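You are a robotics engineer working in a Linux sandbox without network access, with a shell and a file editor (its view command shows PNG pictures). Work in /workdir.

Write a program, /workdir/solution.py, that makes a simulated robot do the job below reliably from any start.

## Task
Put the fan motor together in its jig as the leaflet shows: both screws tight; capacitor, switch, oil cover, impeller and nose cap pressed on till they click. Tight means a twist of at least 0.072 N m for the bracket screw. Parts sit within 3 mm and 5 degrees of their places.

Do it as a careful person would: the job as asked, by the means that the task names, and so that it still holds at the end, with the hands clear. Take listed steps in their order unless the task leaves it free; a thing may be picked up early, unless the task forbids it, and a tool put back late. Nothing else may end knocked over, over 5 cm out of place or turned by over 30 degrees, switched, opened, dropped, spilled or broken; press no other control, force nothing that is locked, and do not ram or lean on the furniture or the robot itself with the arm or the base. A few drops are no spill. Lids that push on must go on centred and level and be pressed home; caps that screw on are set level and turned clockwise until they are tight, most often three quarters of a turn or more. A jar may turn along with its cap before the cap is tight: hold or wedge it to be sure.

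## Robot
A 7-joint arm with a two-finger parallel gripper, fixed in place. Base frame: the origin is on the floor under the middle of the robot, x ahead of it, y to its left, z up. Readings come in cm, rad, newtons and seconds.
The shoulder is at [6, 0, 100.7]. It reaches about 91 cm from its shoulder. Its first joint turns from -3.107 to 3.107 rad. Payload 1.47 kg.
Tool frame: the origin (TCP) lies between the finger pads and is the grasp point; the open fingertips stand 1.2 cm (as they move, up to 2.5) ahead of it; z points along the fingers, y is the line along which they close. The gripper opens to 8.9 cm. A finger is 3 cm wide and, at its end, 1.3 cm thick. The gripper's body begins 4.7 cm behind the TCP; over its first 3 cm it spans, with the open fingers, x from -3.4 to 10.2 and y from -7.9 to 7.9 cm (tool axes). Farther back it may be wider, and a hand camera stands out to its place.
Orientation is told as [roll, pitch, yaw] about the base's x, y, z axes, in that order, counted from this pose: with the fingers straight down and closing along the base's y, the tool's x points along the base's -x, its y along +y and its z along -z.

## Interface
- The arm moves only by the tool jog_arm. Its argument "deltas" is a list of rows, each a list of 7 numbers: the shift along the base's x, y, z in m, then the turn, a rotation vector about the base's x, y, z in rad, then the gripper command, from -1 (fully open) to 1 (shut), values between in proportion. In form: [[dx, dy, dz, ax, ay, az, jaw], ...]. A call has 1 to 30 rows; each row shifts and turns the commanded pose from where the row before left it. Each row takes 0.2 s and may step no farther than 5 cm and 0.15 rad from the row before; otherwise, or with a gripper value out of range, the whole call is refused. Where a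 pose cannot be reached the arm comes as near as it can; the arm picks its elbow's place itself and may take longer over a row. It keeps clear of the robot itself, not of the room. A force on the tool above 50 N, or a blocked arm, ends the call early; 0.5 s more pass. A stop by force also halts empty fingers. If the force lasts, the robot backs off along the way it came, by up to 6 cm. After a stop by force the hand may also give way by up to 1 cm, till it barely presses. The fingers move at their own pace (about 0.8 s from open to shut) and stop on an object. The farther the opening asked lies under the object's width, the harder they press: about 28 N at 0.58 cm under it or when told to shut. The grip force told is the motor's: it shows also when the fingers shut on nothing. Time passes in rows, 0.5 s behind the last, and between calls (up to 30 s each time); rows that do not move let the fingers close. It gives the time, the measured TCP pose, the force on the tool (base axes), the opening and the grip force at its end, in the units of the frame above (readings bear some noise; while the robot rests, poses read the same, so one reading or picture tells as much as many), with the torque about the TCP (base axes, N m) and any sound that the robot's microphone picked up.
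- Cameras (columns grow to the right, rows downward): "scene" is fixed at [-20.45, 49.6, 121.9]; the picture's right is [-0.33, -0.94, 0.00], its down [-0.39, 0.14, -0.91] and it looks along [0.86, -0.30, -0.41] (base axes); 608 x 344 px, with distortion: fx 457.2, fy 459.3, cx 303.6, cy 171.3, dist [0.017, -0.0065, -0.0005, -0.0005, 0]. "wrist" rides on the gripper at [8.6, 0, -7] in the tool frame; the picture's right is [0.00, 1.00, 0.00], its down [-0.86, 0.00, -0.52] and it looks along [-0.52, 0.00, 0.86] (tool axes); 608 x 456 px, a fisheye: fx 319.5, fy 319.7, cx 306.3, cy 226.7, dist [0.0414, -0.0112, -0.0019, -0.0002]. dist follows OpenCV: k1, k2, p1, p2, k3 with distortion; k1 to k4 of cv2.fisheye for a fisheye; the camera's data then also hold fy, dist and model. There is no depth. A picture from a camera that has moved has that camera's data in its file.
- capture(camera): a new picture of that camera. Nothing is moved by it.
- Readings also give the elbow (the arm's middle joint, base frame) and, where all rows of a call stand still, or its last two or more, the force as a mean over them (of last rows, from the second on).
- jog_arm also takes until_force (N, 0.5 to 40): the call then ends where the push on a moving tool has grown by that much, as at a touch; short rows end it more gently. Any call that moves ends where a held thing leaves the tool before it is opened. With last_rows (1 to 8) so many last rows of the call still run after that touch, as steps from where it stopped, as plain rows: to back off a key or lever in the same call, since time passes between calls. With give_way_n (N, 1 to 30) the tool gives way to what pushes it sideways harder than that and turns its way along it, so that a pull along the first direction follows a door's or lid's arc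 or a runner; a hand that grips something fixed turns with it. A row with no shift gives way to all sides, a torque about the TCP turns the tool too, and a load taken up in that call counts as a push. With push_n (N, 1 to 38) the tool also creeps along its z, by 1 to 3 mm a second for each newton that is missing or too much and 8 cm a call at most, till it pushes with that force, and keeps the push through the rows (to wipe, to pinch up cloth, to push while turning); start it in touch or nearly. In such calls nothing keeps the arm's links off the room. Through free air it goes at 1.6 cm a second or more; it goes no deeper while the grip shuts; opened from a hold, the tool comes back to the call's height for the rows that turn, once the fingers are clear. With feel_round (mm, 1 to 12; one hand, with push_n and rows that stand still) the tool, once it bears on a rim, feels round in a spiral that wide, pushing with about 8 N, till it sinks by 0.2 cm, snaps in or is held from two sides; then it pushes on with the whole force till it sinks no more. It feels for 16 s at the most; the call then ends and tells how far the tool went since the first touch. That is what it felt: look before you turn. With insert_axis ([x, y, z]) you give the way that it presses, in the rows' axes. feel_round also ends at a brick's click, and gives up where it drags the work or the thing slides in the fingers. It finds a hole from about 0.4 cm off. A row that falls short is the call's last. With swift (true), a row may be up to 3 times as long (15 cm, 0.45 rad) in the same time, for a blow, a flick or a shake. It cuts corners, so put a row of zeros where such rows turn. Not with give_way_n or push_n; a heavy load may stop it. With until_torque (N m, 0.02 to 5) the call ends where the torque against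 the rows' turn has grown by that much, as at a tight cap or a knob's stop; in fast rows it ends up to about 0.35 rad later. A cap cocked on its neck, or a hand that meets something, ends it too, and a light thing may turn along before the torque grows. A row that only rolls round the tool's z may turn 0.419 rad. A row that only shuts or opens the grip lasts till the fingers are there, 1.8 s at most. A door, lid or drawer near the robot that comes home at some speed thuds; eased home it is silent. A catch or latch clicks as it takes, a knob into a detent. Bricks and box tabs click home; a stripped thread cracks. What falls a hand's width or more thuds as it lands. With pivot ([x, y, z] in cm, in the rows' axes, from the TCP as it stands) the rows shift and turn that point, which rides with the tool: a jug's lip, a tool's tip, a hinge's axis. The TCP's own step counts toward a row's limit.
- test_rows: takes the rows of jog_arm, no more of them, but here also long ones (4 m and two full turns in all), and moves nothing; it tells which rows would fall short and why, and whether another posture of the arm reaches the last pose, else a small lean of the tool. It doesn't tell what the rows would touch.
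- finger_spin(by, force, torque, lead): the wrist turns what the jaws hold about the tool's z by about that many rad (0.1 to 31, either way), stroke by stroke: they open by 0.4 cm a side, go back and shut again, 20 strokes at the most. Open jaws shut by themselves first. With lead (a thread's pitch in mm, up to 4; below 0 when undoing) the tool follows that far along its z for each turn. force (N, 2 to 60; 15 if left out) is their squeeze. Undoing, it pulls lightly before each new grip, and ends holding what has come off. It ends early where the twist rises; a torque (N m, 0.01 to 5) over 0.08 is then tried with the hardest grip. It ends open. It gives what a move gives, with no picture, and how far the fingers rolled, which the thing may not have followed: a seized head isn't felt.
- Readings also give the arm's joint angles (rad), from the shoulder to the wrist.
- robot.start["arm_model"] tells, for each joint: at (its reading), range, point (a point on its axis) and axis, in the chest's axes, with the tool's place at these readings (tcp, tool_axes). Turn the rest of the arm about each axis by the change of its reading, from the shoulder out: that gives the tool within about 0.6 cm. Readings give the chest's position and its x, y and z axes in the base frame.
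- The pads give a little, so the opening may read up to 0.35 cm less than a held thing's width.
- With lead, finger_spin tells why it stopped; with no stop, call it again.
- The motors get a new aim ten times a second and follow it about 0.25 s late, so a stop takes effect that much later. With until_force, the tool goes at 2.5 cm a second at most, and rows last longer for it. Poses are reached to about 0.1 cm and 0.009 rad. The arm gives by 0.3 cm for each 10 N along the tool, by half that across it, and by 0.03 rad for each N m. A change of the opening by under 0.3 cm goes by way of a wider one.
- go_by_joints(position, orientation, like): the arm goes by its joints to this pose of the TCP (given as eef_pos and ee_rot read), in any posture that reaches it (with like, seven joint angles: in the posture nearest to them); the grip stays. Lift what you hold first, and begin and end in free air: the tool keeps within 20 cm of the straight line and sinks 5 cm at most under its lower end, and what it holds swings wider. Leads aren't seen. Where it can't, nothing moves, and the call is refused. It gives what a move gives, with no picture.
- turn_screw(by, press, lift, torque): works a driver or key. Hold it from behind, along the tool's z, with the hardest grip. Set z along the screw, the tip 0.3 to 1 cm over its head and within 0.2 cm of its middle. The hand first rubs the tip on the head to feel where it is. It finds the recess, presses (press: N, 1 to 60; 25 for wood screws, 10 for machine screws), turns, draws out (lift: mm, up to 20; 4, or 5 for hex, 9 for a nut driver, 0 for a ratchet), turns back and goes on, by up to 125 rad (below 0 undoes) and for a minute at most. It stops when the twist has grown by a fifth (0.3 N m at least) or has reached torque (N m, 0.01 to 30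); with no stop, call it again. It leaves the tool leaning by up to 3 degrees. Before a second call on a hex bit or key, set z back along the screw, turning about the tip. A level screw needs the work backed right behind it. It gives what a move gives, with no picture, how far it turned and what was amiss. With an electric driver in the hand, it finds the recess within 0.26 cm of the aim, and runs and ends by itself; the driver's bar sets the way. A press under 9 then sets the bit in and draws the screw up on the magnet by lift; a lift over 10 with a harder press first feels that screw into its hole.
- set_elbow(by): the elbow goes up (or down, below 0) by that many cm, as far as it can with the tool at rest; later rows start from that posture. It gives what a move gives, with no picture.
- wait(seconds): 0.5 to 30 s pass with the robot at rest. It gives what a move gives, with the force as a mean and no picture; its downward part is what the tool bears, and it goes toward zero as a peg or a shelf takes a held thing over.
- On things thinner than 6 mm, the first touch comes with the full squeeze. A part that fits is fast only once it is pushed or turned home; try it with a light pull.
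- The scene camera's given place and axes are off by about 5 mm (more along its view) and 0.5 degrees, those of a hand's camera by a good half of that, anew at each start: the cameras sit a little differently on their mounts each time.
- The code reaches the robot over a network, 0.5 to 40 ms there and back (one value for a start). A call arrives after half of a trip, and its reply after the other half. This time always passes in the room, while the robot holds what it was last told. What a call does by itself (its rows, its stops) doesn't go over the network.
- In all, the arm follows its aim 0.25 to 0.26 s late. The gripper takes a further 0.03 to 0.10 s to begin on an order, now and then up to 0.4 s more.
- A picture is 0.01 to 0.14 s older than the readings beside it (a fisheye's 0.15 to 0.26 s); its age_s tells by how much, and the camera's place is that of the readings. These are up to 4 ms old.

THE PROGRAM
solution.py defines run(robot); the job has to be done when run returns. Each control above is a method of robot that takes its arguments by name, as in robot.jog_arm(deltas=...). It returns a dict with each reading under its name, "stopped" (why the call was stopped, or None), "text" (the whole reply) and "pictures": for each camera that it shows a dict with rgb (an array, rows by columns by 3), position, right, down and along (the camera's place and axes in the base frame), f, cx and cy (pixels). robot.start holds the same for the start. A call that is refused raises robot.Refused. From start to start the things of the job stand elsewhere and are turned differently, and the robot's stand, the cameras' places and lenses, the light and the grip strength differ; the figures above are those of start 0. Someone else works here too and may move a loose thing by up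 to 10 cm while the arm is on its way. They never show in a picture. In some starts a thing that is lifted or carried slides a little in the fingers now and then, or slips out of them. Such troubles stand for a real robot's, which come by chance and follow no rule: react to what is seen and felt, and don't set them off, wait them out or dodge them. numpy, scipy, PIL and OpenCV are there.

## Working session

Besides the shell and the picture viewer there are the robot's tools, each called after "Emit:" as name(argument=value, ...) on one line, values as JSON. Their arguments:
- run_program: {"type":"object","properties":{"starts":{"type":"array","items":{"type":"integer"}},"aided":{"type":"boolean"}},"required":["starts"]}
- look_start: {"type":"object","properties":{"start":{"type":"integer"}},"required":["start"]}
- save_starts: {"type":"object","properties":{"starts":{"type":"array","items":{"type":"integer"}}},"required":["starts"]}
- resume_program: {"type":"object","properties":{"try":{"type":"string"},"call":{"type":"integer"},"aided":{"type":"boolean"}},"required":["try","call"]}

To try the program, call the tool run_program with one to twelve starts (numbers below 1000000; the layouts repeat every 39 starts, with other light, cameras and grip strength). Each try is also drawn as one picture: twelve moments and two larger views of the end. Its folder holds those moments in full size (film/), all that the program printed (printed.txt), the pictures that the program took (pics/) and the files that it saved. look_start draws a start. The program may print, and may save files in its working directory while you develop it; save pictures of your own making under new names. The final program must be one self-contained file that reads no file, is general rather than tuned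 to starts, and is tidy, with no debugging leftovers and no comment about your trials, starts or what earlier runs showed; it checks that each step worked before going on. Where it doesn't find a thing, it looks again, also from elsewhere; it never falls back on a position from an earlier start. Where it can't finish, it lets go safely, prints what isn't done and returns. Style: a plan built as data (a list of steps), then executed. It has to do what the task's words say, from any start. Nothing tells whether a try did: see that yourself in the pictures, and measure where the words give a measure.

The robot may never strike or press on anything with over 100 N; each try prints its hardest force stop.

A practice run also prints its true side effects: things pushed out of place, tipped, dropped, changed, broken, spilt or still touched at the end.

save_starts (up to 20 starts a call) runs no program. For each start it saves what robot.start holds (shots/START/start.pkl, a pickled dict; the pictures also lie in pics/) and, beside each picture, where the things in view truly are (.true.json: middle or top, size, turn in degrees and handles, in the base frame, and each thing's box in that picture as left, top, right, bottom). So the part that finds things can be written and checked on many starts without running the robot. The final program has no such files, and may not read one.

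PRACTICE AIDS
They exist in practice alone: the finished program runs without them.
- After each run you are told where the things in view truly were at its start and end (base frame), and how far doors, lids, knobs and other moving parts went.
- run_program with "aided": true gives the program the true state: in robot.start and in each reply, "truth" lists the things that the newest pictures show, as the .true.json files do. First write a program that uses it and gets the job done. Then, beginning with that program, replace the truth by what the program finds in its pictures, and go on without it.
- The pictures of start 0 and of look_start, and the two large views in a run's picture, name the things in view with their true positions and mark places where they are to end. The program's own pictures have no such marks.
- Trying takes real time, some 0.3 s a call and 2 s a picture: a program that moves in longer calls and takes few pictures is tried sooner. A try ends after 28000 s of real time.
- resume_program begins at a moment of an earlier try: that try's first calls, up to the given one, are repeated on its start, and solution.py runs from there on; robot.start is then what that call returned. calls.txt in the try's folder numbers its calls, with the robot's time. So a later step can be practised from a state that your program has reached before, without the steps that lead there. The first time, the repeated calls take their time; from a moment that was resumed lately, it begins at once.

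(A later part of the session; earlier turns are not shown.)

```bash
cd /workdir; cat src/70_cell.py src/90_plan.py dev/tail.py dev/exp_head.py tmp/x1.py; cat dev/build.sh
```

```text
# ---------------------------------------------------------------- looking and getting about

# Views of the whole bench: the spot in the jig's axes, the distance, and the hand's bearing and tilt in degrees.
SURVEY = [((u, v), 28, 90, 20) for u, v in ((-21, -2), (-7, -2), (7, -2), (21, -2), (21, 15), (7, 15), (-7, 15), (-21, 15))]
SURVEY += [((3, 3), 25, 180, 0), ((14, 5), 25, 0, 10), ((3, 3), 25, 90, 50)]
WHOLE_BENCH = (-33, 32.5, -14, 28)
SURE = 0.3
WIDE_BERTH = 1.2


class Cell:
    """What is known of the bench and of the things on it."""

    def __init__(self, robot):
        self.arm, self.chance = Arm(robot), np.random.default_rng(0)
        self.mount, self.green, self.room = np.eye(4), None, None
        self.things, self.fitted, self.reliefs = {}, [], {}
        self.seen = []                          # the views of the last close look
        self.held, self.hold = None, None       # the thing in the hand, and its pose in the tool's axes

    @property
    def bench(self):
        return self.room.bench

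    @property
    def loose(self):
        return [t for t in self.things.values() if t.name in LOOSE and t not in self.fitted and t is not self.held]

    def others(self, *without):
        return [t for t in self.things.values() if t not in without and t is not self.held]

    def relief(self, *without):
        """The heights of all that is known, but for some things and the one in the hand."""
        things = self.others(*without)
        key = id(self.room), b"".join(thing.pose.tobytes() for thing in things)
        if key not in self.reliefs:
            self.reliefs = {**dict(list(self.reliefs.items())[-3:]), key: self.room.adding(things)}
        return self.reliefs[key]

    # ---- getting about

    def clear(self, tools, joints, margin):
        """Which of the arm's poses keep a margin from everything? With a wide one, an empty hand also
        clears whatever may have been moved into its way."""
        points, relief = hand_points(round(self.arm.opening, 1))[::2], self.relief()
        if self.held:
            points = np.r_[points, apply(self.hold, self.held.kind.shape.skin(0.5))]
        free = relief.headroom(tools, points, margin) > margin
        free &= relief.headroom(np.eye(4), self.arm.chain.link_points(joints), 0.4) > 0.3
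        if margin >= WIDE_BERTH and not self.held:
            tallest = max([apply(t.pose, t.kind.shape.skin(0.5))[:, 2].max() for t in self.loose] + [TABLE])
            floor = tallest + 0.7 if "rotor" in self.things else TABLE + 12
            free &= apply(tools, points[::4])[..., 2].min(1) > floor
        return free

    def lifts(self, tool, joints, margin):
        """Free poses that a straight move from a pose reaches, upward, inward and more upright: (cost, pose, joints)."""
        lean = turn_between(np.eye(3), shortest_turn(tool[:3, 2], -EZ))
        rightings = [0, 0.25, 0.5] if norm(lean) > 0.4 and joints[5] > 0.6 else [0]
        rise, pull, right = lattice([0, 1.5, 3.5, 6, 9, 13, 18, 24], [0, 2.5, 7], rightings).T
        inward = unit((apply(self.bench, (-2, -12, 0)) - tool[:3, 3]) * (1, 1, 0))
        tools = pose(tool[:3, 3] + np.outer(rise, EZ) + np.outer(pull, inward), turn(np.outer(right, lean)) @ tool[:3, :3])
        angles, fair = self.arm.chain.solve(tools, joints)
        fair &= self.arm.chain.leeway(angles) > 0.15
        angles[0], fair[0] = joints, True
        fair &= (np.abs(angles - joints).max(1) < 1.2) & self.clear(tools, angles, margin)
        for i in np.flatnonzero(fair & (pull + right > 0)):
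            shares = fractions(rise[i] + pull[i] + 10 * right[i], 0.7)
            fair[i] = self.clear(between(tool, tools[i], shares), joints + np.outer(shares, angles[i] - joints), 0.1).all()
        return [(rise[i] + 1.5 * pull[i] + 16 * right[i], tools[i], angles[i]) for i in np.flatnonzero(fair)]

    def swing_is_clear(self, start, end, margin):
        joints = np.linspace(start, end, 3 + int(np.abs(end - start).max() / 0.04))
        tools = self.arm.chain.forward(joints)[0]
        return self.clear(tools[::4], joints[::4], margin).all() and self.clear(tools, joints, margin).all()

    def route(self, start, goal, margin=WIDE_BERTH):
        """The lowest way between two poses of the arm: where it leaves the one, and comes down to the other."""
        ways = sorted(product(self.lifts(*start, margin), self.lifts(*goal, margin)), key=lambda way: way[0][0] + way[1][0])
        return next(((up, down) for up, down in ways[:150] if self.swing_is_clear(up[2], down[2], margin)), None)

    def next_leg(self, goal):
        """The first leg of a way to a goal, direct or by a place high over the bench, and whether it is the last."""
        here = self.arm.aim, self.arm.joints
        hubs = self.bench @ pose([(-2, -6, 22), (-8, -12, 30)], aimed(90 * DEG, 0.0))
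        for margin in (WIDE_BERTH, 0.6):
            if leg := self.route(here, goal, margin):
                return leg, margin, True
            for hub in zip(hubs, self.arm.chain.solve(hubs)[0]):
                if self.route(hub, goal, margin) and (leg := self.route(here, hub, margin)):
                    return leg, margin, False
        raise NoWay("there is no free way to a pose")

    def travel(self, goal):
        """Goes to a pose, over all that stands between."""
        arm = self.arm
        (joints,), (reached,) = arm.chain.solve(goal[None])
        for _ in range(5 * reached):
            ((rise, up, _), (_, down, angles)), margin, last = self.next_leg((goal, joints))
            if rise:
                arm.jog(up, 2.0)
            if self.swing_is_clear(arm.joints, angles, margin - 0.4):
                arm.swing(down, angles)
                if last and not np.allclose(goal, arm.aim) and arm.jog(goal, 0.5, until_force=6):
                    raise Trouble("the hand met something on its way down")
                if last:
                    return
        raise NoWay("a pose is out of reach")

    def leave_door(self):
        """Turns the whole arm away from the door till it has room."""
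        joints = self.arm.joints + np.outer(np.arange(0, 0.8, 0.1), np.eye(7)[0])
        tools = self.arm.chain.forward(joints)[0]
        points = np.concatenate([apply(tools, hand_points(WIDE_OPEN)), self.arm.chain.link_points(joints)], 1)
        if turned := apply(inverse(self.bench), points)[..., 0].max(1).clip(BENCH_RIGHT - 8).argmin():
            self.arm.swing(tools[turned], joints[turned])

    # ---- looking

    def view(self):
        view = View(self.arm.picture(), self.arm.tool, self.arm.opening, self.mount)
        if self.green is not None:
            view.paint(self.bench, self.green, self.room.leaflet)
        return view

    def look_at(self, point, distance, manner=None, unlike=(), without=()):
        """A view of a point: in a manner (bearing, tilt), or else aslant and unlike some other views."""
        bearing, tilt, further = lattice(np.arange(24) * 15 * DEG, np.arange(-25, 66, 15) * DEG, [1, 1.15, 1.35, 1.6]).T
        axes = aimed(bearing + heading(self.bench), tilt)
        rays = axes @ LENS[:3, :3] @ unit([0, -0.2, 1])
        tools = pose(point - rays * (distance * further)[:, None] - axes @ LENS[:3, 3], axes)
        if manner:
            costs = np.abs(wrap(bearing - manner[0] * DEG)) + 2 * np.abs(tilt - manner[1] * DEG)
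        else:
            sight = point + 0.3 * EZ - rays[:, None] * np.arange(0.6, 14, 0.3)[:, None]
            costs = 1.5 * np.abs(np.arccos(-rays[:, 2]) - 30 * DEG) + 0.3 * np.abs(tilt)
            costs += 2 * (self.relief(*without).headroom(np.eye(4), sight, 0.3) < 0)
            costs += sum(5 * (rays @ unit(point - view.eye) - 0.72).clip(0) for view in unlike)
        joints, strain = self.arm.chain.strains(tools)
        costs += 3 * (further - 1) + 0.08 * np.abs(joints - self.arm.joints).max(1) + 0.4 * strain
        order = np.argsort(costs)[:np.isfinite(costs).sum()]
        order, here = order[self.clear(tools[order], joints[order], 1.6)], (self.arm.aim, self.arm.joints)
        for i in [next((i for i in order[:3] if self.route(here, (tools[i], joints[i]))), None), *order[:20:4]]:
            if i is not None:
                with suppress(NoWay):
                    self.travel(tools[i])
                    return self.view()
        raise Trouble("a spot cannot be looked at")

    def look_round(self, point, distance, count=2, without=()):
        views = []
        for _ in range(count):
            views.append(self.look_at(point, distance, unlike=views, without=without))
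        return views

    def survey(self, turned=0):
        return [self.look_at(apply(self.bench, (*spot, 0)), distance, (bearing + turned, tilt))
                for spot, distance, bearing, tilt in SURVEY]

    def learn_bench(self):
        """Finds the bench, its fixtures and the leaflet, and the hand camera's true place. Returns the views."""
        shoulder, leaflet = self.arm.chain.shoulder, (25, 0, 0)
        bench, _ = find_bench([View(self.arm.picture("scene"))], np.zeros(2), 85, 1.0, np.arange(0, 360, 3) * DEG)
        self.room, views = Relief.of_room(bench, shoulder, leaflet, doubt=1), []
        self.leave_door()
        for half, looks in ((8, lambda: [self.look_at(apply(self.bench, (2, 0, 0)), 36, (90, 20))]), (2, self.survey)):
            views += looks()
            yaws = heading(bench) + np.arange(-6, 7) * half * 0.2 * DEG
            bench, match = find_bench(views, bench[:2, 3], half, 0.4, yaws)
            if match < 1:
                raise Trouble("the jig is not to be seen")
            self.room = Relief.of_room(bench, shoulder, leaflet, doubt=1.5)
        fixtures = [Thing(name, kind, bench @ pose((*place, 0))) for name, (kind, place) in FIXTURES.items()]
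        for fixture in fixtures:
            fit([fixture], views, fixtures, (1, 1, 0, 0, 0, 0.1), (8, 6, 6, 4, 4, 3))
        for _ in range(5):
            before, self.mount = self.mount, calibrate(fixtures, views, fixtures, self.mount, (4, 3, 2, 2, 1.5, 1))
            if np.abs(self.mount - before).max() < 0.01:
                break
        self.things, bench = {fixture.name: fixture for fixture in fixtures}, fixtures[0].pose
        self.green = bench_green(views, bench)
        self.room = Relief.of_room(bench, shoulder, find_leaflet(views, bench, self.green))
        for view in views:
            view.paint(bench, self.green, self.room.leaflet)
        return views

    # ---- finding

    def ground(self, thing=None):
        """What loose things may rest on."""
        firm = [t for t in self.others(thing) if t.name in FIXTURES or t.kind is SCREWDRIVER or t in self.fitted]
        return Relief(self.bench, self.room.leaflet).adding(firm)

    def area_round(self, point, radius):
        u, v, _ = apply(inverse(self.bench), point)
        return u - radius, u + radius, v - radius, v + radius

    def candidates(self, name, views, area):
        """Where a thing may be: the best fit at each of several places, the best first."""
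        old, places = self.things.get(name), []
        for score, thing in find(name, LOOSE[name], views, self.others(old), self.ground(old), area, self.chance):
            if all(norm(thing.middle - other.middle) > 1.5 for _, other in places):
                places.append((score, thing))
        return places

    def take_stock(self, views):
        """Finds the loose things: first those that are plain to see, then the rest by a closer look."""
        for name in LOOSE:
            found = self.candidates(name, views, WHOLE_BENCH)
            best, rival = [*(score for score, _ in found), 0, 0][:2]
            if best > (0.36 if LOOSE[name] is SCREW else min(SURE, max(0.13, 2 * rival))):
                self.things[name] = found[0][1]
        for name in LOOSE:
            if name not in self.things:
                self.search(name, views, WHOLE_BENCH)

    def examine(self, thing):
        """Looks closely where a thing is thought to be, and fits it anew. Tells whether it is there."""
        known = self.things.get(thing.name)
        views = self.look_round(thing.middle, 17 + 0.6 * thing.kind.size, without=[known])
        same = Thing(thing.name, thing.kind, thing.pose)
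        found = [(1.03 * settle(same, views, self.others(known), self.ground(known)), same)]
        found += self.candidates(thing.name, views, self.area_round(thing.middle, thing.kind.size + 2.5))
        score, best = max(found, key=first)
        if score < (0.5 if thing.kind is SCREWDRIVER else 0.8) * SURE:
            return False
        self.things.setdefault(thing.name, thing).pose = best.pose
        self.seen = views
        return True

    def search(self, name, views, area):
        """Examines the places in an area where a thing may be, till it is found."""
        return any(self.examine(thing) for _, thing in self.candidates(name, views, area)[:4])

    def locate(self, name):
        """Makes sure of where a thing is; if it has gone, looks round its place, then all over the bench."""
        thing = self.things.get(name)
        if thing and (self.examine(thing) or self.search(name, self.look_round(thing.middle * (1, 1, 0) + TABLE * EZ, 28, 3),
                                                         self.area_round(thing.middle, 16))):
            return thing
        for turned in (-45, 45):
            if self.search(name, self.survey(turned), WHOLE_BENCH):
                return self.things[name]
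        raise Trouble(f"the {name} is not to be found")

    def gone(self, thing, views):
        """Do the views show that a thing is not where it was?"""
        spots = apply(thing.pose, thing.kind.probes[0])
        views = [view for view in best_views(thing, views) if norm(view.eye - thing.middle) < 36
                 and len(view.unhidden(spots, self.others(thing))) > 0.5 * len(spots)]
        return bool(views) and colour_match(thing, views, self.others(thing)) < 0.13


# ---------------------------------------------------------------- the plan

PLAN = [
    Step("foot bracket", "jig", (0, 0, 0), 0.6),
    Step("switch", "foot bracket", (0, 4.6, 0.6), 0.7, finish="click", snug=0.95, straddle=0.9),
    Step("capacitor", "foot bracket", (0, -4.5, 0.6), 0.7, finish="click", snug=0.95),
    Step("plain bush", "foot bracket", (0, 0, 0.4), 0.8),
    Step("stator", "foot bracket", (0, 0, 1.35), 3.8),
    Step("rotor", "plain bush", (0, 0, 0.45), 4.4),
    Step("spacer", "rotor", (0, 0, 4.3), 6.8, drop=0.7, shaft=2.2),
    Step("top bracket", "foot bracket", (0, 0, 5.1), 6.0, shaft=4.6),
    Step("first screw", "top bracket", (-4, 0, 5.3), 1.15, finish="tighten"),
    Step("second screw", "top bracket", (4, 0, 5.3), 1.15, finish="tighten"),
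    Step("flanged bush", "top bracket", (0, 0, 5.55), 5.5, shaft=1.6),
    Step("oil cover", "rotor", (0, 0, 6.45), 4.6, shaft=0, finish="click", snug=1.0, straddle=1.4),
    Step("impeller", "rotor", (0, 0, 7.8), 3.3, shaft=0, finish="click", snug=2.0, straddle=1.0),
    Step("nose cap", "rotor", (0, 0, 10.0), 1.1, shaft=0, finish="click", snug=0.6),
]


def run(robot):
    assembly, left = Assembly(robot), list(PLAN)
    try:
        assembly.cell.take_stock(assembly.cell.learn_bench())
        while left:
            assembly.carry_out(left[0])
            print(f"{left.pop(0).part}: done")
    except Trouble as trouble:
        print(f"Stopped: {trouble}. Not done: {', '.join(step.part for step in left)}.")
    assembly.stand_clear()


# ======== dev logging (not part of the final program)
import pickle as _pk, time as _tm, traceback as _tb, os as _os
np.set_printoptions(suppress=True,precision=2,linewidth=200)
_TN={'foot bracket':'motor foot bracket','stator':'wound stator','spacer':'shaft spacer','top bracket':'motor top bracket','first screw':'bracket screw','second screw':'bracket screw','impeller':'fan impeller','capacitor':'run capacitor','switch':'speed switch','screwdriver':'green cross screwdriver'}
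_G={'n':0,'calls':0,'truth':[],'cell':None,'t0':_tm.time()}
_print=print
def _L(*a): _print('  [%d]'%_G['calls'],*a,flush=True,file=open('log.txt','a'))
def print(*a,**k):
    _L('##',*a)
    if not str(a[0]).endswith(': done'): _print(*a,**k)
def _wrapm(cls,name,after=None,before=None):
    f=getattr(cls,name)
    def g(self,*a,**k):
        if before: before(self,*a,**k)
        r=f(self,*a,**k)
        if after: after(self,r,*a,**k)
        return r
    setattr(cls,name,g)
def _loc(p): return apply(inverse(_G['cell'].bench),p).round(2)
def _err(th,P=None):
    P=th.pose if P is None else P; sk=th.kind.shape.skin(.1); c=apply(P,(sk.min(0)+sk.max(0))/2); T=[t for t in _G['truth'] if t['name']==_TN.get(th.name,th.name)]
    own='tilt %.1f'%(np.arccos(P[2,2].clip(-1,1))/DEG)
    if not T: return own
    t=min(T,key=lambda t:norm(t['centre']-c)); return own+' truth-est %s tilt %s'%((np.array(t['centre'])-c).round(2),t['tilt'])
class _Rb:
    def __init__(s,r): s.r=r; s.start=r.start; s.Refused=r.Refused
    def __getattr__(s,n):
        def f(**k):
            try: x=getattr(s.r,n)(**k); _G['calls']+=1
            except s.r.Refused as e: _L('REFUSED',n,e,_G['cell'].arm.joints.round(2),_G['cell'].arm.tool[:3,3],{a:np.round(b,2) for a,b in k.items() if a!='deltas'}); raise
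            if n=='capture': _G['truth']=x.get('truth',[])
            else:
                h=[l for l in x['text'].splitlines() if l.startswith('heard')]
                if h: _L(h)
                if x['stopped'] and 'asked' not in x['stopped']: _L('STOP',n,x['stopped'])
            return x
        return f
def _snap(tag):
    c=_G['cell']; _pk.dump(dict(mount=c.mount,green=c.green,bench=c.bench,leaflet=c.room.leaflet,things={n:t.pose for n,t in c.things.items()},fitted=[t.name for t in c.fitted],calls=_G['calls'],start={k:v for k,v in _G['start'].items() if k!='pictures'}),open(f'state_{tag}.pkl','wb'))
_pic=Arm.picture
def _picture(self,camera='wrist'):
    p=_pic(self,camera); _G['n']+=1; c=_G['cell']
    q=self.chain.solve(self.tool[None])[0][0]
    if np.abs(q-self.joints).max()>.3 and _G['n']>1: _L('POSTURE v%d'%_G['n'],self.joints.round(1),q.round(1))
    ok,buf=cv2.imencode('.png',p['rgb'])
    _pk.dump(dict(picture={**p,'rgb':buf},tool=self.tool,opening=self.opening,truth=_G['truth'],calls=_G['calls'],things={n:t.pose for n,t in c.things.items()},held=c.held and c.held.name,hold=c.hold,fitted=[t.name for t in c.fitted]),open('v%03d.pkl'%_G['n'],'wb')); return p
Arm.picture=_picture
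_wrapm(Cell,'__init__',lambda s,r,*a: _G.update(cell=s))
_wrapm(Cell,'take_stock',lambda s,r,*a:(_L('stock',[n for n in LOOSE if n not in s.things],np.round(s.room.leaflet,2),'%.0fs'%(_tm.time()-_G['t0'])),_snap('stock')))
_settle=settle
def settle(*a,**k):
    r=_settle(*a,**k); _G['best']=max(_G.get('best',0),r); return r
_wrapm(Cell,'examine',lambda s,r,t:_L('examine',t.name,'v%d'%_G['n'],r,'%.2f'%_G['best'],_loc(s.things.get(t.name,t).middle),_err(s.things.get(t.name,t))),lambda s,t:_G.update(best=0))
_wrapm(Cell,'gone',lambda s,r,t,v: r and _L('GONE',t.name,'v%d'%_G['n']))
def _tl(T): return round(float(np.copysign(np.arccos(-T[2,2].clip(-1,1)),T[2,0])/DEG))
_wrapm(Hands,'pick',None,lambda s,t,tr:_L('pick',t.name,'cost %.1f w %.2f'%(tr.cost,tr.grips.width),'tilts',[_tl(p@tr.grip) for p in tr.poses],'gaps',tr.fits[0].gap,tr.fits[0].aside,tr.fits[1].gap,'to',_loc(tr.poses[1][:3,3]),'q7',s.arm.chain.solve(np.array(tr.poses)@tr.grip)[0][:,6].round(1)))
_fit=fit
def fit(*a,**k):
    r=_fit(*a,**k); _G.setdefault('shares',[]).append(r); return r
def _hold(s,r,*a):
    c=s.cell; d=c.hold@inverse(_G['hold']); T=s.arm.tool; m=c.held.kind.middle
    _L('hold v%d w %.2f'%(_G['n'],s.arm.opening),r,'steady %.2f slid %.2f swung %.2f'%(_G['shares'][0],max(_G['shares'][1:7]),max(_G['shares'][7:])),'moved',(apply(c.hold,m)-apply(_G['hold'],m)).round(2),(turn_between(np.eye(4),d)/DEG).round(1),_err(c.held,T@c.hold))
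_wrapm(Hands,'check_hold',_hold,lambda s,*a:(_L('last look %.2f'%_G['shares'][-1]) if a else 0,_G.update(hold=s.cell.hold,shares=[])))
_jog=Arm.jog
def _jog2(s,goal,*a,**k):
    r=_jog(s,goal,*a,**k)
    if 'end' in _G and k.get('until_force') and r:
        P=s.tool@s.cell_.hold if s.cell_.held else s.tool; _G['touch'].append('%s F%s'%(((P[:3,3]-_G['end'][:3,3])).round(2),np.round(s.reply['wrist_force']).astype(int)))
    if k.get('until_torque'): _G.setdefault('tq',[]).append('%s(z%.2f w%.2f)'%('*%d'%(90-norm(turn_between(s.tool,goal))/DEG) if r else '-',s.tool[2,3]-goal[2,3],s.opening))
    return r
Arm.jog=_jog2
_lower=Hands.lower
def _lower2(s,path,step):
    _G.update(end=path[-1],touch=[]); s.arm.cell_=s.cell
    try: r=_lower(s,path,step); return r
    finally: t=_G['touch']; _G.pop('end'); _L('lower',len(t),'touches',' | '.join(t if len(t)<7 else t[:3]+t[-3:]),'-> %.2f'%s.height_over(path[-1]))
Hands.lower=_lower2
_wrapm(Hands,'tighten',lambda s,r,t:_L('tighten',r,' '.join(_G.pop('tq',[]))))
_wrapm(Hands,'feel',lambda s,r,g,o:_G.setdefault('tq',[]).append('%s%.2f'%(('L',r) if o>1 else ('H',r+.6))))
_wrapm(Hands,'push',lambda s,r,f,d:_L('push',f,'%.2f -> sank %.2f'%(d,r)))
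_wrapm(Hands,'press',lambda s,r,*a:_L('press',r))
_cm=colour_match
def colour_match(*a):
    r=_cm(*a); _G.setdefault('cm',[]).append(r*_G.get('shares',[0])[-1]); return r
_wrapm(Assembly,'inspect',lambda s,r,st:_L('inspect v%d'%_G['n'],st.part,r if r is None else round(r,2),'score %.2f'%max(_G['cm']),(inverse(s.seat(st))@s.cell.things[st.part].pose)[:3,3].round(2),_err(s.cell.things[st.part]),'foot',_loc(s.cell.things['foot bracket'].pose[:3,3])[:2]),lambda s,st:_G.update(cm=[]))
_wrapm(Assembly,'carry_out',lambda s,r,st:(_snap(st.part.replace(' ','_')),_L('%.0fs'%(_tm.time()-_G['t0']))))
_run=run
def run(robot):
    _G['start']=robot.start
    cfg=eval(open('/workdir/tmp/resume.txt').read()) if _os.path.exists('/workdir/tmp/resume.txt') else None
    if cfg and robot.start['time']>1:
        S=_pk.load(open(cfg,'rb')); robot.start.update({k:S['start'][k] for k in ('arm_model',)}); _G['calls']=S['calls']
        def learn(c):
            c.mount,c.green=S['mount'],S['green']; c.room=Relief.of_room(S['bench'],c.arm.chain.shoulder,S['leaflet']); K={**LOOSE,**{n:k for n,(k,_) in FIXTURES.items()}}
            c.things={n:Thing(n,K[n],p) for n,p in S['things'].items()}; c.fitted=[c.things[n] for n in S['fitted']]; c.arm.grip(c.arm.opening)
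        Cell.learn_bench=learn; Cell.take_stock=lambda c,v:None; PLAN[:]=[s for s in PLAN if s.part not in S['fitted']]
    try: _run(_Rb(robot))
    except Exception as e: type(e).__name__=="_End" or print(_tb.format_exc(limit=-5))

class _End(Exception): pass
def _setup(self,screw):
    global arm,middle,level,say,yaw,at,stroke
    cell, arm, bracket = self.cell, self.arm, self.cell.things["top bracket"]
    spot = np.r_[screw.pose[:2, 3], apply(bracket.pose, 1.33 * EZ)[2]]
    middle = self.upright_pose(spot, ASTRIDE, [screw], heading(bracket.pose) + np.array([0, np.pi]))
    arm.grip(ASTRIDE + 0.6); cell.travel(shifted(middle, 1.5 * EZ)); arm.trim(arm.aim)
    level = self.feel(middle, ASTRIDE + 0.6); arm.jog(shifted(middle, (level + 0.2) * EZ)); arm.grip(ASTRIDE)
    say=lambda *a:_L('X',*a)
    def yaw():
        T=arm.robot.capture(camera='wrist')['truth']; return [int(t['yaw']) for t in T if t['name']=='bracket screw' and t['centre'][2]>80]
    def at(h=.04,a=-STROKE/2):
        s=shifted(middle,(level+h)*EZ)@pose(yaw=a); arm.jog(s); arm.trim(s); return s
    def stroke(thr=None,step=.14,h=.04,w=0,ang=STROKE):
        s=at(h); arm.grip(w); f=arm.reply['finger_force']; z0=arm.tool[2,3]-middle[2,3]-level; F=arm.reply['wrist_force'][2]
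        try: st=arm.jog(s@pose(yaw=ang),twist_step=step,**({'until_torque':thr} if thr else {}))
        except Trouble: st='POP'
        r='%s%.0f(z%.2f>%.2f f%.0f)'%({True:'*',False:'-'}.get(st,st),norm(turn_between(arm.tool,s))/DEG,z0,arm.tool[2,3]-middle[2,3]-level,f); arm.grip(ASTRIDE); return r
def _exp(self,screw):
    _setup(self,screw); say('level',level,yaw()); at(0); arm.ratchet(STROKE,21); say('21',yaw())
    for i in range(12):
        r=stroke(.025,.1,0)
        if r[0]=='*': say(.025,r,yaw()); break
    def top(F,w,thr=None,step=.1):
        at(.7); arm.grip(w); f=arm.reply['finger_force']; s=shifted(arm.aim,-.6*EZ); arm.jog(s,.06,until_force=3); s=arm.aim; z=arm.tool[2,3]-middle[2,3]-level
        try:
            arm.call('jog_arm',deltas=[[0.]*6+[arm.jaw]]*8,push_n=F); arm.aim=s=arm.tool; Fz=arm.reply['wrist_force'][2]
            st=arm.jog(s@pose(yaw=.9),twist_step=step,push_n=F,**({'until_torque':thr} if thr else {}))
        except Trouble as e: st=str(e)[:50]
        r='%s%.0f(z%.2f>%.2f F%.0f w%.2f f%.0f)'%({True:'*',False:'-'}.get(st,st),norm(turn_between(arm.tool,s))/DEG,z,arm.tool[2,3]-middle[2,3]-level,Fz,arm.opening,f)
        arm.aim=arm.tool; arm.jog(shifted(arm.aim,1.6*EZ)); arm.grip(ASTRIDE); return r
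    for F in (15,25,36):
        for w in (0,.5): say('top',F,w,[(top(F,w),yaw()) for _ in range(2)])
    say('top thr',[(thr,top(36,0,thr),yaw()) for thr in (.06,.08,.1)])
    at(.7); say('pinch',[(stroke(None,.14,0),yaw()) for _ in range(6)])
    for gap in (1.7,3):
      out=[]
      for _ in range(3):
        arm.grip(gap); s=at(-.02); roll=np.r_[0,0,0,s[:3,2]*STROKE/5]
        try: arm.call('jog_arm',deltas=[[*roll.tolist(),1.0]]*5)
        except Trouble as e: out.append('POP')
        arm.aim=arm.tool; arm.grip(ASTRIDE); out.append(yaw())
      say('close while rolling',gap,out)
    at(2); raise _End
Hands.tighten=_exp
#!/bin/bash
cd /workdir; if [ "$1" = final ]; then cat src/*.py > solution.py; else cat src/*.py dev/tail.py > solution.py; fi; python -c "import solution" && wc -l solution.py
```

```bash
cd /workdir; cat src/35_relief.py src/40_view.py src/50_fit.py src/55_find.py
```

```text
# ---------------------------------------------------------------- free space

class Relief:
    """A map of heights over and around the bench, in the jig's axes."""

    CELL, CORNER, CELLS = 0.1, np.array([-62.0, -70.0]), (1020, 1200)

    def __init__(self, bench, leaflet, heights=None):
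        self.bench, self.back, self.leaflet, self.widened = bench, inverse(bench).astype(np.float32), leaflet, {}
        self.heights = np.zeros(self.CELLS, np.float32) if heights is None else heights

    @classmethod
    def of_room(cls, bench, shoulder, leaflet, doubt=0.0):
        """The wall, the door, the leaflet, the neighbouring kit and the robot's own stand."""
        u, v = np.indices(cls.CELLS) * cls.CELL + cls.CORNER[:, None, None]
        base = apply(inverse(bench), shoulder)
        from_base = np.hypot(u - base[0], v - base[1])

        def block(height, u0, u1, v0, v1):
            return height * ((u > u0 - doubt) & (u < u1 + doubt) & (v > v0 - doubt) & (v < v1 + doubt))

        foot, slope, middle = leaflet
        heights = np.max([
            block(200, 34.5, 99, -99, 99), block(200, 30.35, 99, -99, -4.9),
            ((v - foot - slope * u + 0.1 + doubt) * 1.45).clip(0, 27) * block(1, middle - 21.5, middle + 21.5, 0, 99),
            ((v - 23.5 + doubt) * 1.45).clip(0, 27) * block(1, -99, -35, 0, 99),
            block(1.4, -99, -29.7, 7.8, 18.7), block(4.5, -99, -30.6, 10.4, 17.2), block(8, -99, -38, 7.8, 18.7),
            block(2.2, -99, -34.1, -9, 2.2), 3 * (from_base < 20), 35 * (from_base < 8)], 0)
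        return cls(bench, leaflet, heights.astype(np.float32))

    def cells(self, local):
        index = ((local[..., :2] - self.CORNER.astype(np.float32)) / self.CELL + 0.5).astype(np.int32)
        return index[..., 0].clip(0, self.CELLS[0] - 1), index[..., 1].clip(0, self.CELLS[1] - 1)

    def adding(self, things):
        heights = self.heights.copy()
        for thing in things:
            local = apply(self.back @ thing.pose, thing.kind.shape.skin(0.1))
            np.maximum.at(heights, self.cells(local), local[:, 2].astype(np.float32))
        return Relief(self.bench, self.leaflet, heights)

    def before_leaflet(self, points):
        u, v, z = apply(self.back, points).T
        return (v < self.leaflet[0] + self.leaflet[1] * u + 0.5 * z - 0.35) | (np.abs(u - self.leaflet[2]) > 22)

    def height_at(self, point):
        u, v = self.cells(apply(self.back, point))
        return self.heights[max(u - 1, 0):u + 2, max(v - 1, 0):v + 2].max()

    def headroom(self, poses, points, margin=0.0):
        """For each pose, how far its points keep above all that stands within a margin of them."""
        if margin not in self.widened:
            width = 2 * round(margin / self.CELL) + 1
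            self.widened[margin] = cv2.dilate(self.heights, cv2.getStructuringElement(cv2.MORPH_ELLIPSE, (width, width)))
        local = apply((self.back @ poses).astype(np.float32), points.astype(np.float32))
        return (local[..., 2] - self.widened[margin][self.cells(local)]).min(-1)


# ---------------------------------------------------------------- pictures

class View:
    """A picture, with the camera's pose and the hand that stands in its way."""

    def __init__(self, picture, tool=None, opening=WIDE_OPEN, mount=np.eye(4)):
        self.rgb, self.tool, self.fingers = picture["rgb"], tool, fingers(round(opening, 1))
        self.focal = np.array([picture["f"], picture.get("fy", picture["f"])])
        self.centre = np.array([picture["cx"], picture["cy"]])
        self.lens, self.fisheye = picture.get("dist", np.zeros(5)), picture.get("model") == "fisheye"
        axes = Rotation.from_matrix(np.transpose([picture[k] for k in ("right", "down", "along")])).as_matrix()
        self.nominal = pose(picture["position"], axes) if tool is None else tool @ LENS
        self.pose = self.nominal @ mount

    @property
    def eye(self):
        return self.pose[:3, 3]

    def project(self, points):
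        """Pixels of points; those far off the axis land outside the picture."""
        local = (points - self.eye) @ self.pose[:3, :3]
        radius = np.hypot(local[..., 0], local[..., 1]) + 1e-9
        angle, k = np.arctan2(radius, local[..., 2]), self.lens
        if self.fisheye:
            square = angle.clip(0, 1.3) ** 2
            spread = angle * (1 + square * (k[0] + square * (k[1] + square * (k[2] + square * k[3]))))
        else:
            flat = np.tan(angle.clip(0, 1.0))
            spread = flat * (1 + k[0] * flat ** 2 + k[1] * flat ** 4)
        return local[..., :2] * (spread / radius)[..., None] * self.focal + self.centre

    @staticmethod
    def sample(image, pixels, method=cv2.INTER_LINEAR):
        pixels = pixels.astype(np.float32)
        return cv2.remap(image, pixels[..., 0], pixels[..., 1], method)

    def shows(self, pixels):
        """Which pixels lie in the picture's sharp part, above the gripper's body?"""
        height, width = self.rgb.shape[:2]
        inside = (pixels > 5).all(-1) & (pixels < (width - 6, height * (0.89 if self.fisheye else 0.98))).all(-1)
        return inside & (norm((pixels - self.centre) / self.focal) < 1.08)

    def unhidden(self, points, things):
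        """The indices of the points that are in the picture, with neither a finger nor a thing before them."""
        kept = np.flatnonzero(self.shows(self.project(points)) & (points[:, 2] > TABLE - 0.15))
        middle = points.mean(0)
        ray, size = unit(middle - self.eye), norm(points - middle).max()
        screens = [(self.fingers, self.tool)] + [(thing.kind.shape, thing.pose) for thing in things
                                                 if norm(cross(thing.middle - self.eye, ray)) < thing.kind.size + size]
        for shape, place in screens:
            back = inverse(place)
            kept = kept[~shape.hides(apply(back, points[kept]), apply(back, self.eye))]
        return kept

    @cached_property
    def tones(self):
        """The picture with dark parts and colours brought out, for finding edges."""
        root = np.sqrt(cv2.GaussianBlur(self.rgb.astype(np.float32), (0, 0), 0.6) + 10)
        return 2 * root - root.mean(-1, keepdims=True)

    @cached_property
    def clear(self):
        """1 where a pixel shows the room, 0 where it shows the hand."""
        height, width = self.rgb.shape[:2]
        mask = self.shows(np.stack(np.meshgrid(np.arange(width), np.arange(height)), -1)).astype(np.uint8)
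        if self.tool is not None:
            self.blot(mask, self.tool, self.fingers.pieces, 9)
        return mask.astype(np.float32)

    def blot(self, mask, place, pieces, rim):
        """Clears the pixels of a mask that convex pieces cover, and a rim round them."""
        for piece in pieces:
            pixels = self.project(apply(place, (piece[:, None] + piece).reshape(-1, 3) / 2))
            outline = cv2.convexHull(pixels.round().astype(np.int32))
            cv2.fillConvexPoly(mask, outline, 0)
            cv2.polylines(mask, [outline], True, 0, rim)

    @cached_property
    def logs(self):
        """Per pixel: log brightness, log red over green and log blue over green."""
        red, green, blue = np.log(cv2.GaussianBlur(self.rgb.astype(np.float32), (0, 0), 0.8) + 6).transpose(2, 0, 1)
        return np.stack([(red + green + blue) / 3, red - green, blue - green], -1)

    def paint(self, bench, green, leaflet):
        """Works out how likely each pixel is of each colour, given the bench top's own green."""
        hue, odds = self.logs[..., 1:] - green[1:].astype(np.float32), {}
        grain = 0.012 * np.exp(green[0] - self.logs[..., 0]).astype(np.float32)
        for name, (start, end, spread) in PALETTE.items():
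            start, way = np.float32(start), np.float32(end) - np.float32(start)
            off = hue - start - ((hue - start) @ way / (way @ way)).clip(0, 1)[..., None] * way
            odds[name] = (1 + (off ** 2).sum(-1) / (4 * (spread ** 2 + grain ** 2))) ** -4
        total = sum(odds.values()) + 1e-3
        self.colours = {name: value / total for name, value in odds.items()}
        top = np.ones(total.shape, np.uint8)
        for u, row in lattice(np.arange(BENCH_RIGHT, -50, -5), range(8)):
            tile = lattice((u - 5, u), (row / 8, (row + 1) / 8), (0,))
            tile[:, 1] = BENCH_FRONT + tile[:, 1] * (leaflet[0] + leaflet[1] * tile[:, 0] - BENCH_FRONT)
            self.blot(top, bench, [tile], 1)
        self.beyond = top.astype(np.float32)
        unusual = 0
        for width in (17, 31):
            usual = np.log(cv2.medianBlur(self.rgb, width).astype(np.float32) + 6)
            odd = self.logs - np.stack([usual.mean(-1), usual[..., 0] - usual[..., 1], usual[..., 2] - usual[..., 1]], -1)
            unusual = np.maximum(unusual, (norm(odd * np.float32([1, 3, 3])) / 0.25 - 0.4).clip(0, 1))
        pale = self.colours["grey"] + 0.5 * (self.colours["bench"] + self.colours["wood"] + self.colours["copper"])
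        self.colours["speck"] = cv2.GaussianBlur(unusual * pale, (0, 0), 1.0)
        self.colours["grey"] *= 1 - 0.55 * self.beyond * (1 - 0.6 * unusual)

    def flatten(self, image, points):
        """An image's values at a sheet of points, and how much they count."""
        pixels = self.project(points)
        return self.sample(image, pixels), self.sample(self.clear, pixels)

    def nearest_edges(self, points, tangents, reach):
        """For points on edges: how many pixels off the picture's edge lies, how sure that is,
        and how that offset changes as the point moves."""
        pixels = self.project(points)
        slopes = np.stack([self.project(points + 0.01 * axis) - pixels for axis in np.eye(3)], -1) / 0.01
        along = unit((slopes @ tangents[..., None])[..., 0])
        across = along[:, ::-1] * (-1, 1)
        half = max(2, int(2.5 * reach))
        steps = np.arange(-half - 1, half + 1.01, 0.5)
        line = pixels[:, None] + across[:, None] * steps[:, None]
        profile = sum(self.sample(self.tones, line + k * along[:, None], cv2.INTER_CUBIC) for k in (-1, 0, 1)) / 3
        change = norm(profile[:, 2:] - profile[:, :-2])
        before, here, after, steps = change[:, :-2], change[:, 1:-1], change[:, 2:], steps[2:-2]
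        merit = ((here >= after) & (here > before)) * here.clip(0, 1) * np.exp(-0.5 * (steps / reach) ** 2)
        best = np.arange(len(points)), merit.argmax(1)
        offset = steps[best[1]] + 0.25 * (before - after)[best] / (before - 2 * here + after)[best].clip(None, -1e-6)
        weight = (merit[best] > 0) * ((here[best] - 0.12) / 0.5).clip(0, 1)
        return offset.clip(-half, half), weight, (across[:, None] @ slopes)[:, 0]


# ---------------------------------------------------------------- fitting shapes to pictures

@dataclass(eq=False)
class Thing:
    name: str
    kind: Kind
    pose: np.ndarray = None

    @property
    def middle(self):
        return apply(self.pose, self.kind.middle)


def visible_edges(thing, view, others):
    """Points on the edges of a thing that a view should show, and their directions, in the thing's axes."""
    distance = norm(thing.middle - view.eye)
    spacing = next((s for s in (0.12, 0.2, 0.35) if s > distance / 110 * min(2, 0.6 + thing.kind.size / 5)), 0.6)
    points, tangents, out = thing.kind.shape.edges(apply(inverse(thing.pose), view.eye), spacing)
    placed = apply(thing.pose, points + 0.03 * out)
    kept = view.unhidden(placed, [other for other in others if other is not thing])
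    return points[kept], tangents[kept]


def pulls(place, edges, view, reach):
    """Edge points in the room, their offsets in the picture, the offsets' weights and slopes."""
    points = apply(place, edges[0])
    offset, weight, slope = view.nearest_edges(points, edges[1] @ place[:3, :3].T, reach)
    weight *= np.where(points[:, 2] < TABLE + 0.1, 0.25, 1) / (1 + (2 * offset / reach) ** 2)
    return points, offset, weight, slope


def fit(things, views, others, slack, reaches=(4, 3, 2, 1.5, 1, 1), axes=np.eye(3), about=None, worth=np.inf):
    """Moves things together till their edges lie on those in the views. The slack tells how far they may
    be off along and about the axes; a view is worth so many separate readings at most.
    Returns the share of their edges that the views bear out."""
    about, moved = things[0].middle if about is None else about, np.zeros(6)
    basis = np.kron(np.eye(2), axes)
    stiffness = np.diag(1 / np.maximum(slack, 1e-4) ** 2)
    found = shown = 0
    for round_, reach in enumerate(reaches):
        if round_ % 3 == 0:
            seen = [(thing, view, visible_edges(thing, view, others)) for thing in things for view in views]
        normal, pull, found, shown = stiffness.copy(), -stiffness @ moved, 0, 0
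        for thing, view, edges in seen:
            if len(edges[0]):
                points, offset, weight, slope = pulls(thing.pose, edges, view, reach)
                rows = np.c_[slope, cross(points - about, slope)] @ basis
                counted = weight / (reach ** 2 + 2 * weight.sum() / worth)
                normal += rows.T @ (rows * counted[:, None])
                pull += rows.T @ (counted * offset)
                found += weight.sum()
                shown += np.where(points[:, 2] < TABLE + 0.1, 0.25, 1).sum()
        step = np.linalg.solve(normal, pull)
        moved += step
        for thing in things:
            thing.pose = nudged(thing.pose, basis @ step, about)
        about = about + axes @ step[:3]
    return found / (shown + 5)


def calibrate(fixtures, views, others, mount, reaches):
    """Fits the fixtures and the camera's place on its mount together. Returns that place."""
    size = 6 + 3 * len(fixtures)
    for reach in reaches:
        normal, pull = np.eye(size) * 10, np.zeros(size)
        for view, (index, thing) in product(views, enumerate(fixtures)):
            edges = visible_edges(thing, view, others)
            if len(edges[0]) and norm(thing.middle - view.eye) < 45:
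                points, offset, weight, slope = pulls(thing.pose, edges, view, reach)
                rows, axes = np.zeros((len(points), size)), view.pose[:3, :3]
                rows[:, :6] = -np.c_[slope @ axes, cross(points - view.eye, slope) @ axes]
                rows[:, 6 + 3 * index:9 + 3 * index] = np.c_[slope[:, :2], cross(points - thing.middle, slope)[:, 2]]
                normal += rows.T @ (rows * weight[:, None])
                pull += rows.T @ (weight * offset)
        step = np.linalg.solve(normal, pull)
        mount = mount @ pose(step[:3], turn(step[3:6]))
        for view in views:
            view.pose = view.nominal @ mount
        for thing, (x, y, yaw) in zip(fixtures, step[6:].reshape(-1, 3)):
            thing.pose = nudged(thing.pose, np.array([x, y, 0, 0, 0, yaw]), thing.middle)
    return mount


def find_bench(views, middle, half, cell, yaws):
    """Where the wooden fixtures stand on the green bench, near a place: the jig's pose and how well it fits."""
    def sheet(extent):
        steps = np.arange(-extent, extent + cell / 2, cell)
        return lattice(steps, steps, [0]).reshape(len(steps), len(steps), 3)

    maps = []
    for height in (1.2, 0):
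        total, count = 0, 1e-3
        for view in views:
            logs, seen = view.flatten(view.logs, sheet(half + 36) + (*middle[:2], TABLE + height))
            red, blue = logs[..., 1], logs[..., 2]
            if height:
                match = ((red - blue - 0.35) / 0.2).clip(0, 1) * ((red - 0.05) / 0.1).clip(0, 1)
            else:
                match = ((-red - blue - 0.1) / 0.1).clip(0, 1) * (-red / 0.05).clip(0, 1)
            total, count = total + seen * (2 * match - 1), count + seen
        maps.append((total / count).astype(np.float32))
    found = []
    for yaw in yaws:
        u, v, _ = (sheet(36) @ turn(yaw * EZ)).transpose(2, 0, 1)
        off = np.min([np.maximum(np.abs(u - x) - kind.shape.boxes[0, 0, 1], np.abs(v - y) - kind.shape.boxes[0, 1, 1])
                      for kind, (x, y) in FIXTURES.values()], 0)
        beyond, near = np.maximum(u - 30, -11 - v), (u > -25) & (v < 22)
        patterns = [(off < 0, (off > 0.5) & (off < 4)), (near & (beyond < 0) & (off > 1), near & (beyond > 0) & (beyond < 6))]
        score = sum(cv2.matchTemplate(image, (yes / yes.sum() - no / no.sum()).astype(np.float32), cv2.TM_CCORR)
                    for image, (yes, no) in zip(maps, patterns))
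        place = np.array(np.unravel_index(score.argmax(), score.shape)) * cell - half + middle[:2]
        found.append((pose((*place, TABLE), yaw=yaw), score.max()))
    return max(found, key=lambda entry: entry[1])


def bench_green(views, bench):
    """The bench top's own brightness and hue in the views."""
    spots = apply(bench, lattice(np.arange(-28, 29), np.arange(-10, 23), [0]))[None]
    return np.median(np.concatenate([logs[clear > 0.99] for logs, clear in (v.flatten(v.logs, spots) for v in views)]), 0)


def find_leaflet(views, bench, green):
    """The line v = a + b u along which the leaflet's foot meets the bench, and the u of its middle."""
    u, v = np.arange(-33, 30.1, 0.5), np.arange(14, 36, 0.1)
    spots, rise = apply(bench, lattice(u, v, [0])).reshape(len(u), len(v), 3), 0
    for view in views:
        logs, clear = view.flatten(view.logs, spots)
        paper = (norm(logs[..., 1:] - green[1:]) / 0.15).clip(0, 1)
        rise += sum(np.roll(paper, -k, 1) - np.roll(paper, k, 1) for k in (1, 3, 5)) * np.roll(clear, -5, 1) * clear
    lines = lattice(np.arange(20, 30, 0.1), np.arange(-0.12, 0.12, 0.005))
    rows = ((lines[:, :1] + lines[:, 1:] * u - v[0]) / 0.1).round().astype(int)
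    along = rise[np.arange(len(u)), rows]
    best = along.sum(1).argmax()
    under = np.convolve((along[best] / np.median(along[best])).clip(0, 1), np.ones(85), "valid")
    return (*lines[best], u[42 + under.argmax()])


# ---------------------------------------------------------------- finding things

def colour_volume(kind, views, known, bench, area):
    """How much the views agree on a kind's colours in the cells over an area (u0, u1, v0, v1) of the bench."""
    cell = np.array([0.2, 0.2, max(0.25, (min(2 * kind.size, 9) + 2.5) / 16)])
    corner = np.array([area[0], area[2], cell[2] / 2])
    coarse = np.ceil([(area[1] - area[0]) / 0.8, (area[3] - area[2]) / 0.8]).astype(int)
    sheet = lattice(np.arange(coarse[0]) * 0.8 + 0.3, np.arange(coarse[1]) * 0.8 + 0.3, [0]).reshape(*coarse, 3) + corner
    total = np.zeros((16, 4 * coarse[0], 4 * coarse[1], 2), np.float32)
    for view in views:
        unexplained = view.clear.copy()
        for thing in known:
            shape = thing.kind.shape
            details = shape if thing.kind.colours else Shape(rods=[*shape.rods, *[(*b[:3], b[4], b[4]) for b in shape.bores]])
            view.blot(unexplained, thing.pose, details.pieces, 3)
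        own = sum(view.colours[name] for name in kind.colours)
        weight = unexplained * (0.35 + 0.65 * (own + view.colours["bench"]).clip(0, 1))
        if "grey" in kind.colours or kind is SCREW:
            weight *= 1 - 0.7 * view.beyond
        image = np.dstack([own * weight, weight + 0.15 * (view.clear - unexplained)])
        for level, layer in enumerate(total):
            points = apply(bench, sheet + EZ * level * cell[2])
            near = cv2.resize((30 / norm(points - view.eye)).astype(np.float32) ** 2, None, fx=4, fy=4)
            layer += view.sample(image, cv2.resize(view.project(points).astype(np.float32), None, fx=4, fy=4)) * near[..., None]
    volume = np.pad(np.moveaxis(total[..., 0] / (total[..., 1] + 0.15), 0, 2) ** 2, 1)
    return volume, pose(-corner / cell + 1.5, np.diag(1 / cell)) @ inverse(bench)


def likely_poses(kind, volume, to_cells, ground, chance, count, usual):
    """Poses in which a thing fills a coloured blob of the volume, resting in its usual way or in any way."""
    inside, outside = kind.probes

    def values(poses, points):
        index = apply((to_cells @ poses).astype(np.float32), points).astype(np.int32)
        return volume[tuple(index[..., i].clip(0, volume.shape[i] - 1) for i in range(3))].mean(1)

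    def judged(axes, places):
        poses = pose(places - axes @ kind.middle, axes)
        poses[:, 2, 3] -= ground.headroom(poses, inside * 0.9 + kind.middle * 0.1) - 0.04 * kind.size
        return poses, (values(poses, inside) - 0.8 * values(poses, outside)) * ground.before_leaflet(apply(poses, kind.middle))

    draws = 2500 if usual else 6000
    weights = volume.ravel() ** 3
    cells = np.flatnonzero(weights >= 1e-3 * weights.max())
    weights = weights[cells].astype(float) + 1e-12
    cells = np.transpose(np.unravel_index(chance.choice(cells, draws, p=weights / weights.sum()), volume.shape))
    rests = np.array([shortest_turn(down, -EZ) for down in kind.downs[:1 if usual else None]])
    leans = chance.normal(0, 0.4, (draws, 3)) * (chance.random((draws, 1)) < 0.25 * (not usual))
    axes = turn(np.outer(chance.uniform(0, 2 * np.pi, draws), EZ) + leans) @ rests[chance.integers(len(rests), size=draws)]
    offsets = (axes @ (chance.choice(inside, draws) - kind.middle)[..., None])[..., 0]
    poses, scores = judged(axes, apply(inverse(to_cells), cells + 0.5) - offsets * chance.random((draws, 1)) ** 0.3)
    for spread, keep in ((1, 60), (0.7, 40), (0.5, 30), (0.3, 20), (0.2, 20)):
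        best = distinct(kind, poses, scores, keep)
        poses, scores, brood = poses[best], scores[best], np.repeat(poses[best], 24, 0)
        twists = chance.normal(0, 0.25 * spread, (len(brood), 3))
        twists[::1 if usual else 2, :2] = 0
        shifts = chance.normal(0, spread * (0.15 + 0.08 * kind.size), (len(brood), 3))
        young, their = judged(turn(twists) @ brood[:, :3, :3], apply(brood, kind.middle) + shifts)
        poses, scores = np.r_[poses, young], np.r_[scores, their]
    best = distinct(kind, poses, scores, count)
    return poses[best][scores[best] > 0.4 * scores.max()]


def distinct(kind, poses, scores, count):
    """The best poses that differ from each other, and only a few from any one place."""
    middles, left, chosen = apply(poses, kind.middle), scores.copy(), []
    crowd = np.zeros(len(poses))
    while len(chosen) < count and left.max() > -1:
        best = left.argmax()
        chosen.append(best)
        away = norm(middles - middles[best])
        alike = np.abs(poses[:, :3, 2] @ poses[best, :3, 2]) > 0.93
        if kind.folds:
            alike &= np.abs(poses[:, :3, 0] @ poses[best, :3, 0]) > 0.93
        crowd += away < kind.size
        left[(alike & (away < 0.3 + 0.25 * kind.size)) | (crowd >= max(3, count / 4))] = -9
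    return np.array(chosen)


def colour_match(thing, views, others):
    """How well the views show a thing's colours on it, and other colours round it."""
    kind, others = thing.kind, [other for other in others if other is not thing]
    inside, outside = kind.probes
    spots = np.r_[inside[:70] * 0.9 + kind.middle * 0.1, outside, np.reshape([spot for spot, _ in kind.marks], (-1, 3))]
    group = np.r_[[0] * 70, [1] * len(outside), 2 + np.arange(len(kind.marks))].astype(int)
    total, count = np.zeros(group.max() + 1), np.full(group.max() + 1, 1e-3)
    for view in views:
        eye = apply(inverse(thing.pose), view.eye)
        free = ~kind.shape.hides(spots + 2 * kind.size * unit(spots - eye), eye)
        shown = view.unhidden(apply(thing.pose, spots), others)
        shown = shown[free[shown] | (group[shown] != 1)]
        if len(shown):
            pixels = view.project(apply(thing.pose, spots[shown]))[None]
            own = sum(view.sample(view.colours[name], pixels)[0] for name in kind.colours)
            marked = [view.sample(view.colours[name], pixels)[0] for _, name in kind.marks]
            counts = view.sample(view.clear, pixels)[0]
            np.add.at(total, group[shown], np.choose(group[shown], [own, own, *marked]) * counts)
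            np.add.at(count, group[shown], counts)
    doubt = np.r_[0, 0, [0.5] * len(kind.marks)]
    body, around, *marks = (total + 0.5 * doubt) / (count + doubt)
    return (0.6 * body + 0.4 * np.mean(marks or body)) * (1 - 0.8 * around)


def best_views(thing, views, count=6):
    """The nearest views that have the thing in the picture."""
    showing = [v for v in views if v.sample(v.clear, v.project(thing.middle)[None, None])[0, 0] > 0.9]
    return sorted(showing, key=lambda view: norm(view.eye - thing.middle))[:count]


def rested(thing, ground):
    """The thing's pose made exact if it lies flat on a level face, else None."""
    kind, down = thing.kind, -thing.pose[2, :3]
    spins = np.arange(0, 360, 360 // kind.folds) * DEG if kind.folds else [np.arctan2(down[0], -down[1])]
    downs = [turn(EZ * spin) @ unit(d) for d in kind.downs for spin in spins]
    downs += [-d for d in downs if kind.reversible]
    nearest = max(downs, key=lambda d: d @ down)
    if nearest @ down < np.cos(0.06 + 0.12 / kind.size):
        return None
    flat = nudged(thing.pose, np.r_[0, 0, 0, turn_between(np.eye(3), shortest_turn(thing.pose[:3, :3] @ nearest, -EZ))],
                  thing.middle)
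    lowest = apply(flat, kind.shape.skin(0.1))[:, 2].min()
    level = TABLE + ground.height_at(thing.middle)
    level = min((TABLE, level), key=lambda z: abs(z - lowest))
    return shifted(flat, EZ * (level - lowest)) if abs(level - lowest) < 0.45 else None


def settle(thing, views, others, ground, reaches=(3, 2, 2, 1.5, 1, 1), level=False):
    """Fits a loose thing to the views, flat on its support where they allow it. Returns how well it fits."""
    views, others = best_views(thing, views), [other for other in others if other is not thing]
    share = fit([thing], views, others, (0.5, 0.5, 0.3, 0, 0, 0.3) if level else (0.5, 0.5, 0.3, 0.25, 0.25, 0.3), reaches)
    flat = Thing(thing.name, thing.kind, rested(thing, ground))
    if flat.pose is not None:
        flat_share = fit([flat], views, others, (0.5, 0.5, 0, 0, 0, 0.3), (1.5, 1, 1))
        if flat_share > 0.78 * share:
            thing.pose, share = flat.pose, max(flat_share, share) + 0.04
    kind = thing.kind
    sunk = ground.headroom(thing.pose, kind.probes[0] * 0.7 + kind.middle * 0.3)
    odd = kind.downs[0] == UPRIGHT and not kind.reversible and thing.pose[2, 2] < -0.5
    possible = -0.3 < sunk < 0.4 + 0.3 * kind.size and ground.before_leaflet(thing.middle)
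    return share * colour_match(thing, views, others) * (1 if possible else 0.4) * (1 - 0.15 * odd)


def find(name, kind, views, known, ground, area, chance):
    """The candidates for a thing in an area of the bench, the best first, with how well they fit."""
    volume, to_cells = colour_volume(kind, views, known, ground.bench, area)
    found = []
    for usual, count in ((True, 3), (False, 5)):
        for place in likely_poses(kind, volume, to_cells, ground, chance, count * (2 if kind is SCREW else 1), usual):
            variants = [0 * EZ]
            if kind.folds == 1:
                variants.append(np.pi * EZ)
            elif not kind.reversible and not (usual and kind.downs[0] == UPRIGHT):
                variants.append(np.pi * EY)
            if kind is SWITCH:
                variants += [np.pi / 2 * EY, -np.pi / 2 * EY]
            for variant in variants:
                thing = Thing(name, kind, place @ pose(kind.middle, turn(variant)) @ pose(-kind.middle))
                found.append((settle(thing, views, known, ground, level=usual), thing))
    return sorted(found, key=lambda entry: -entry[0])
```

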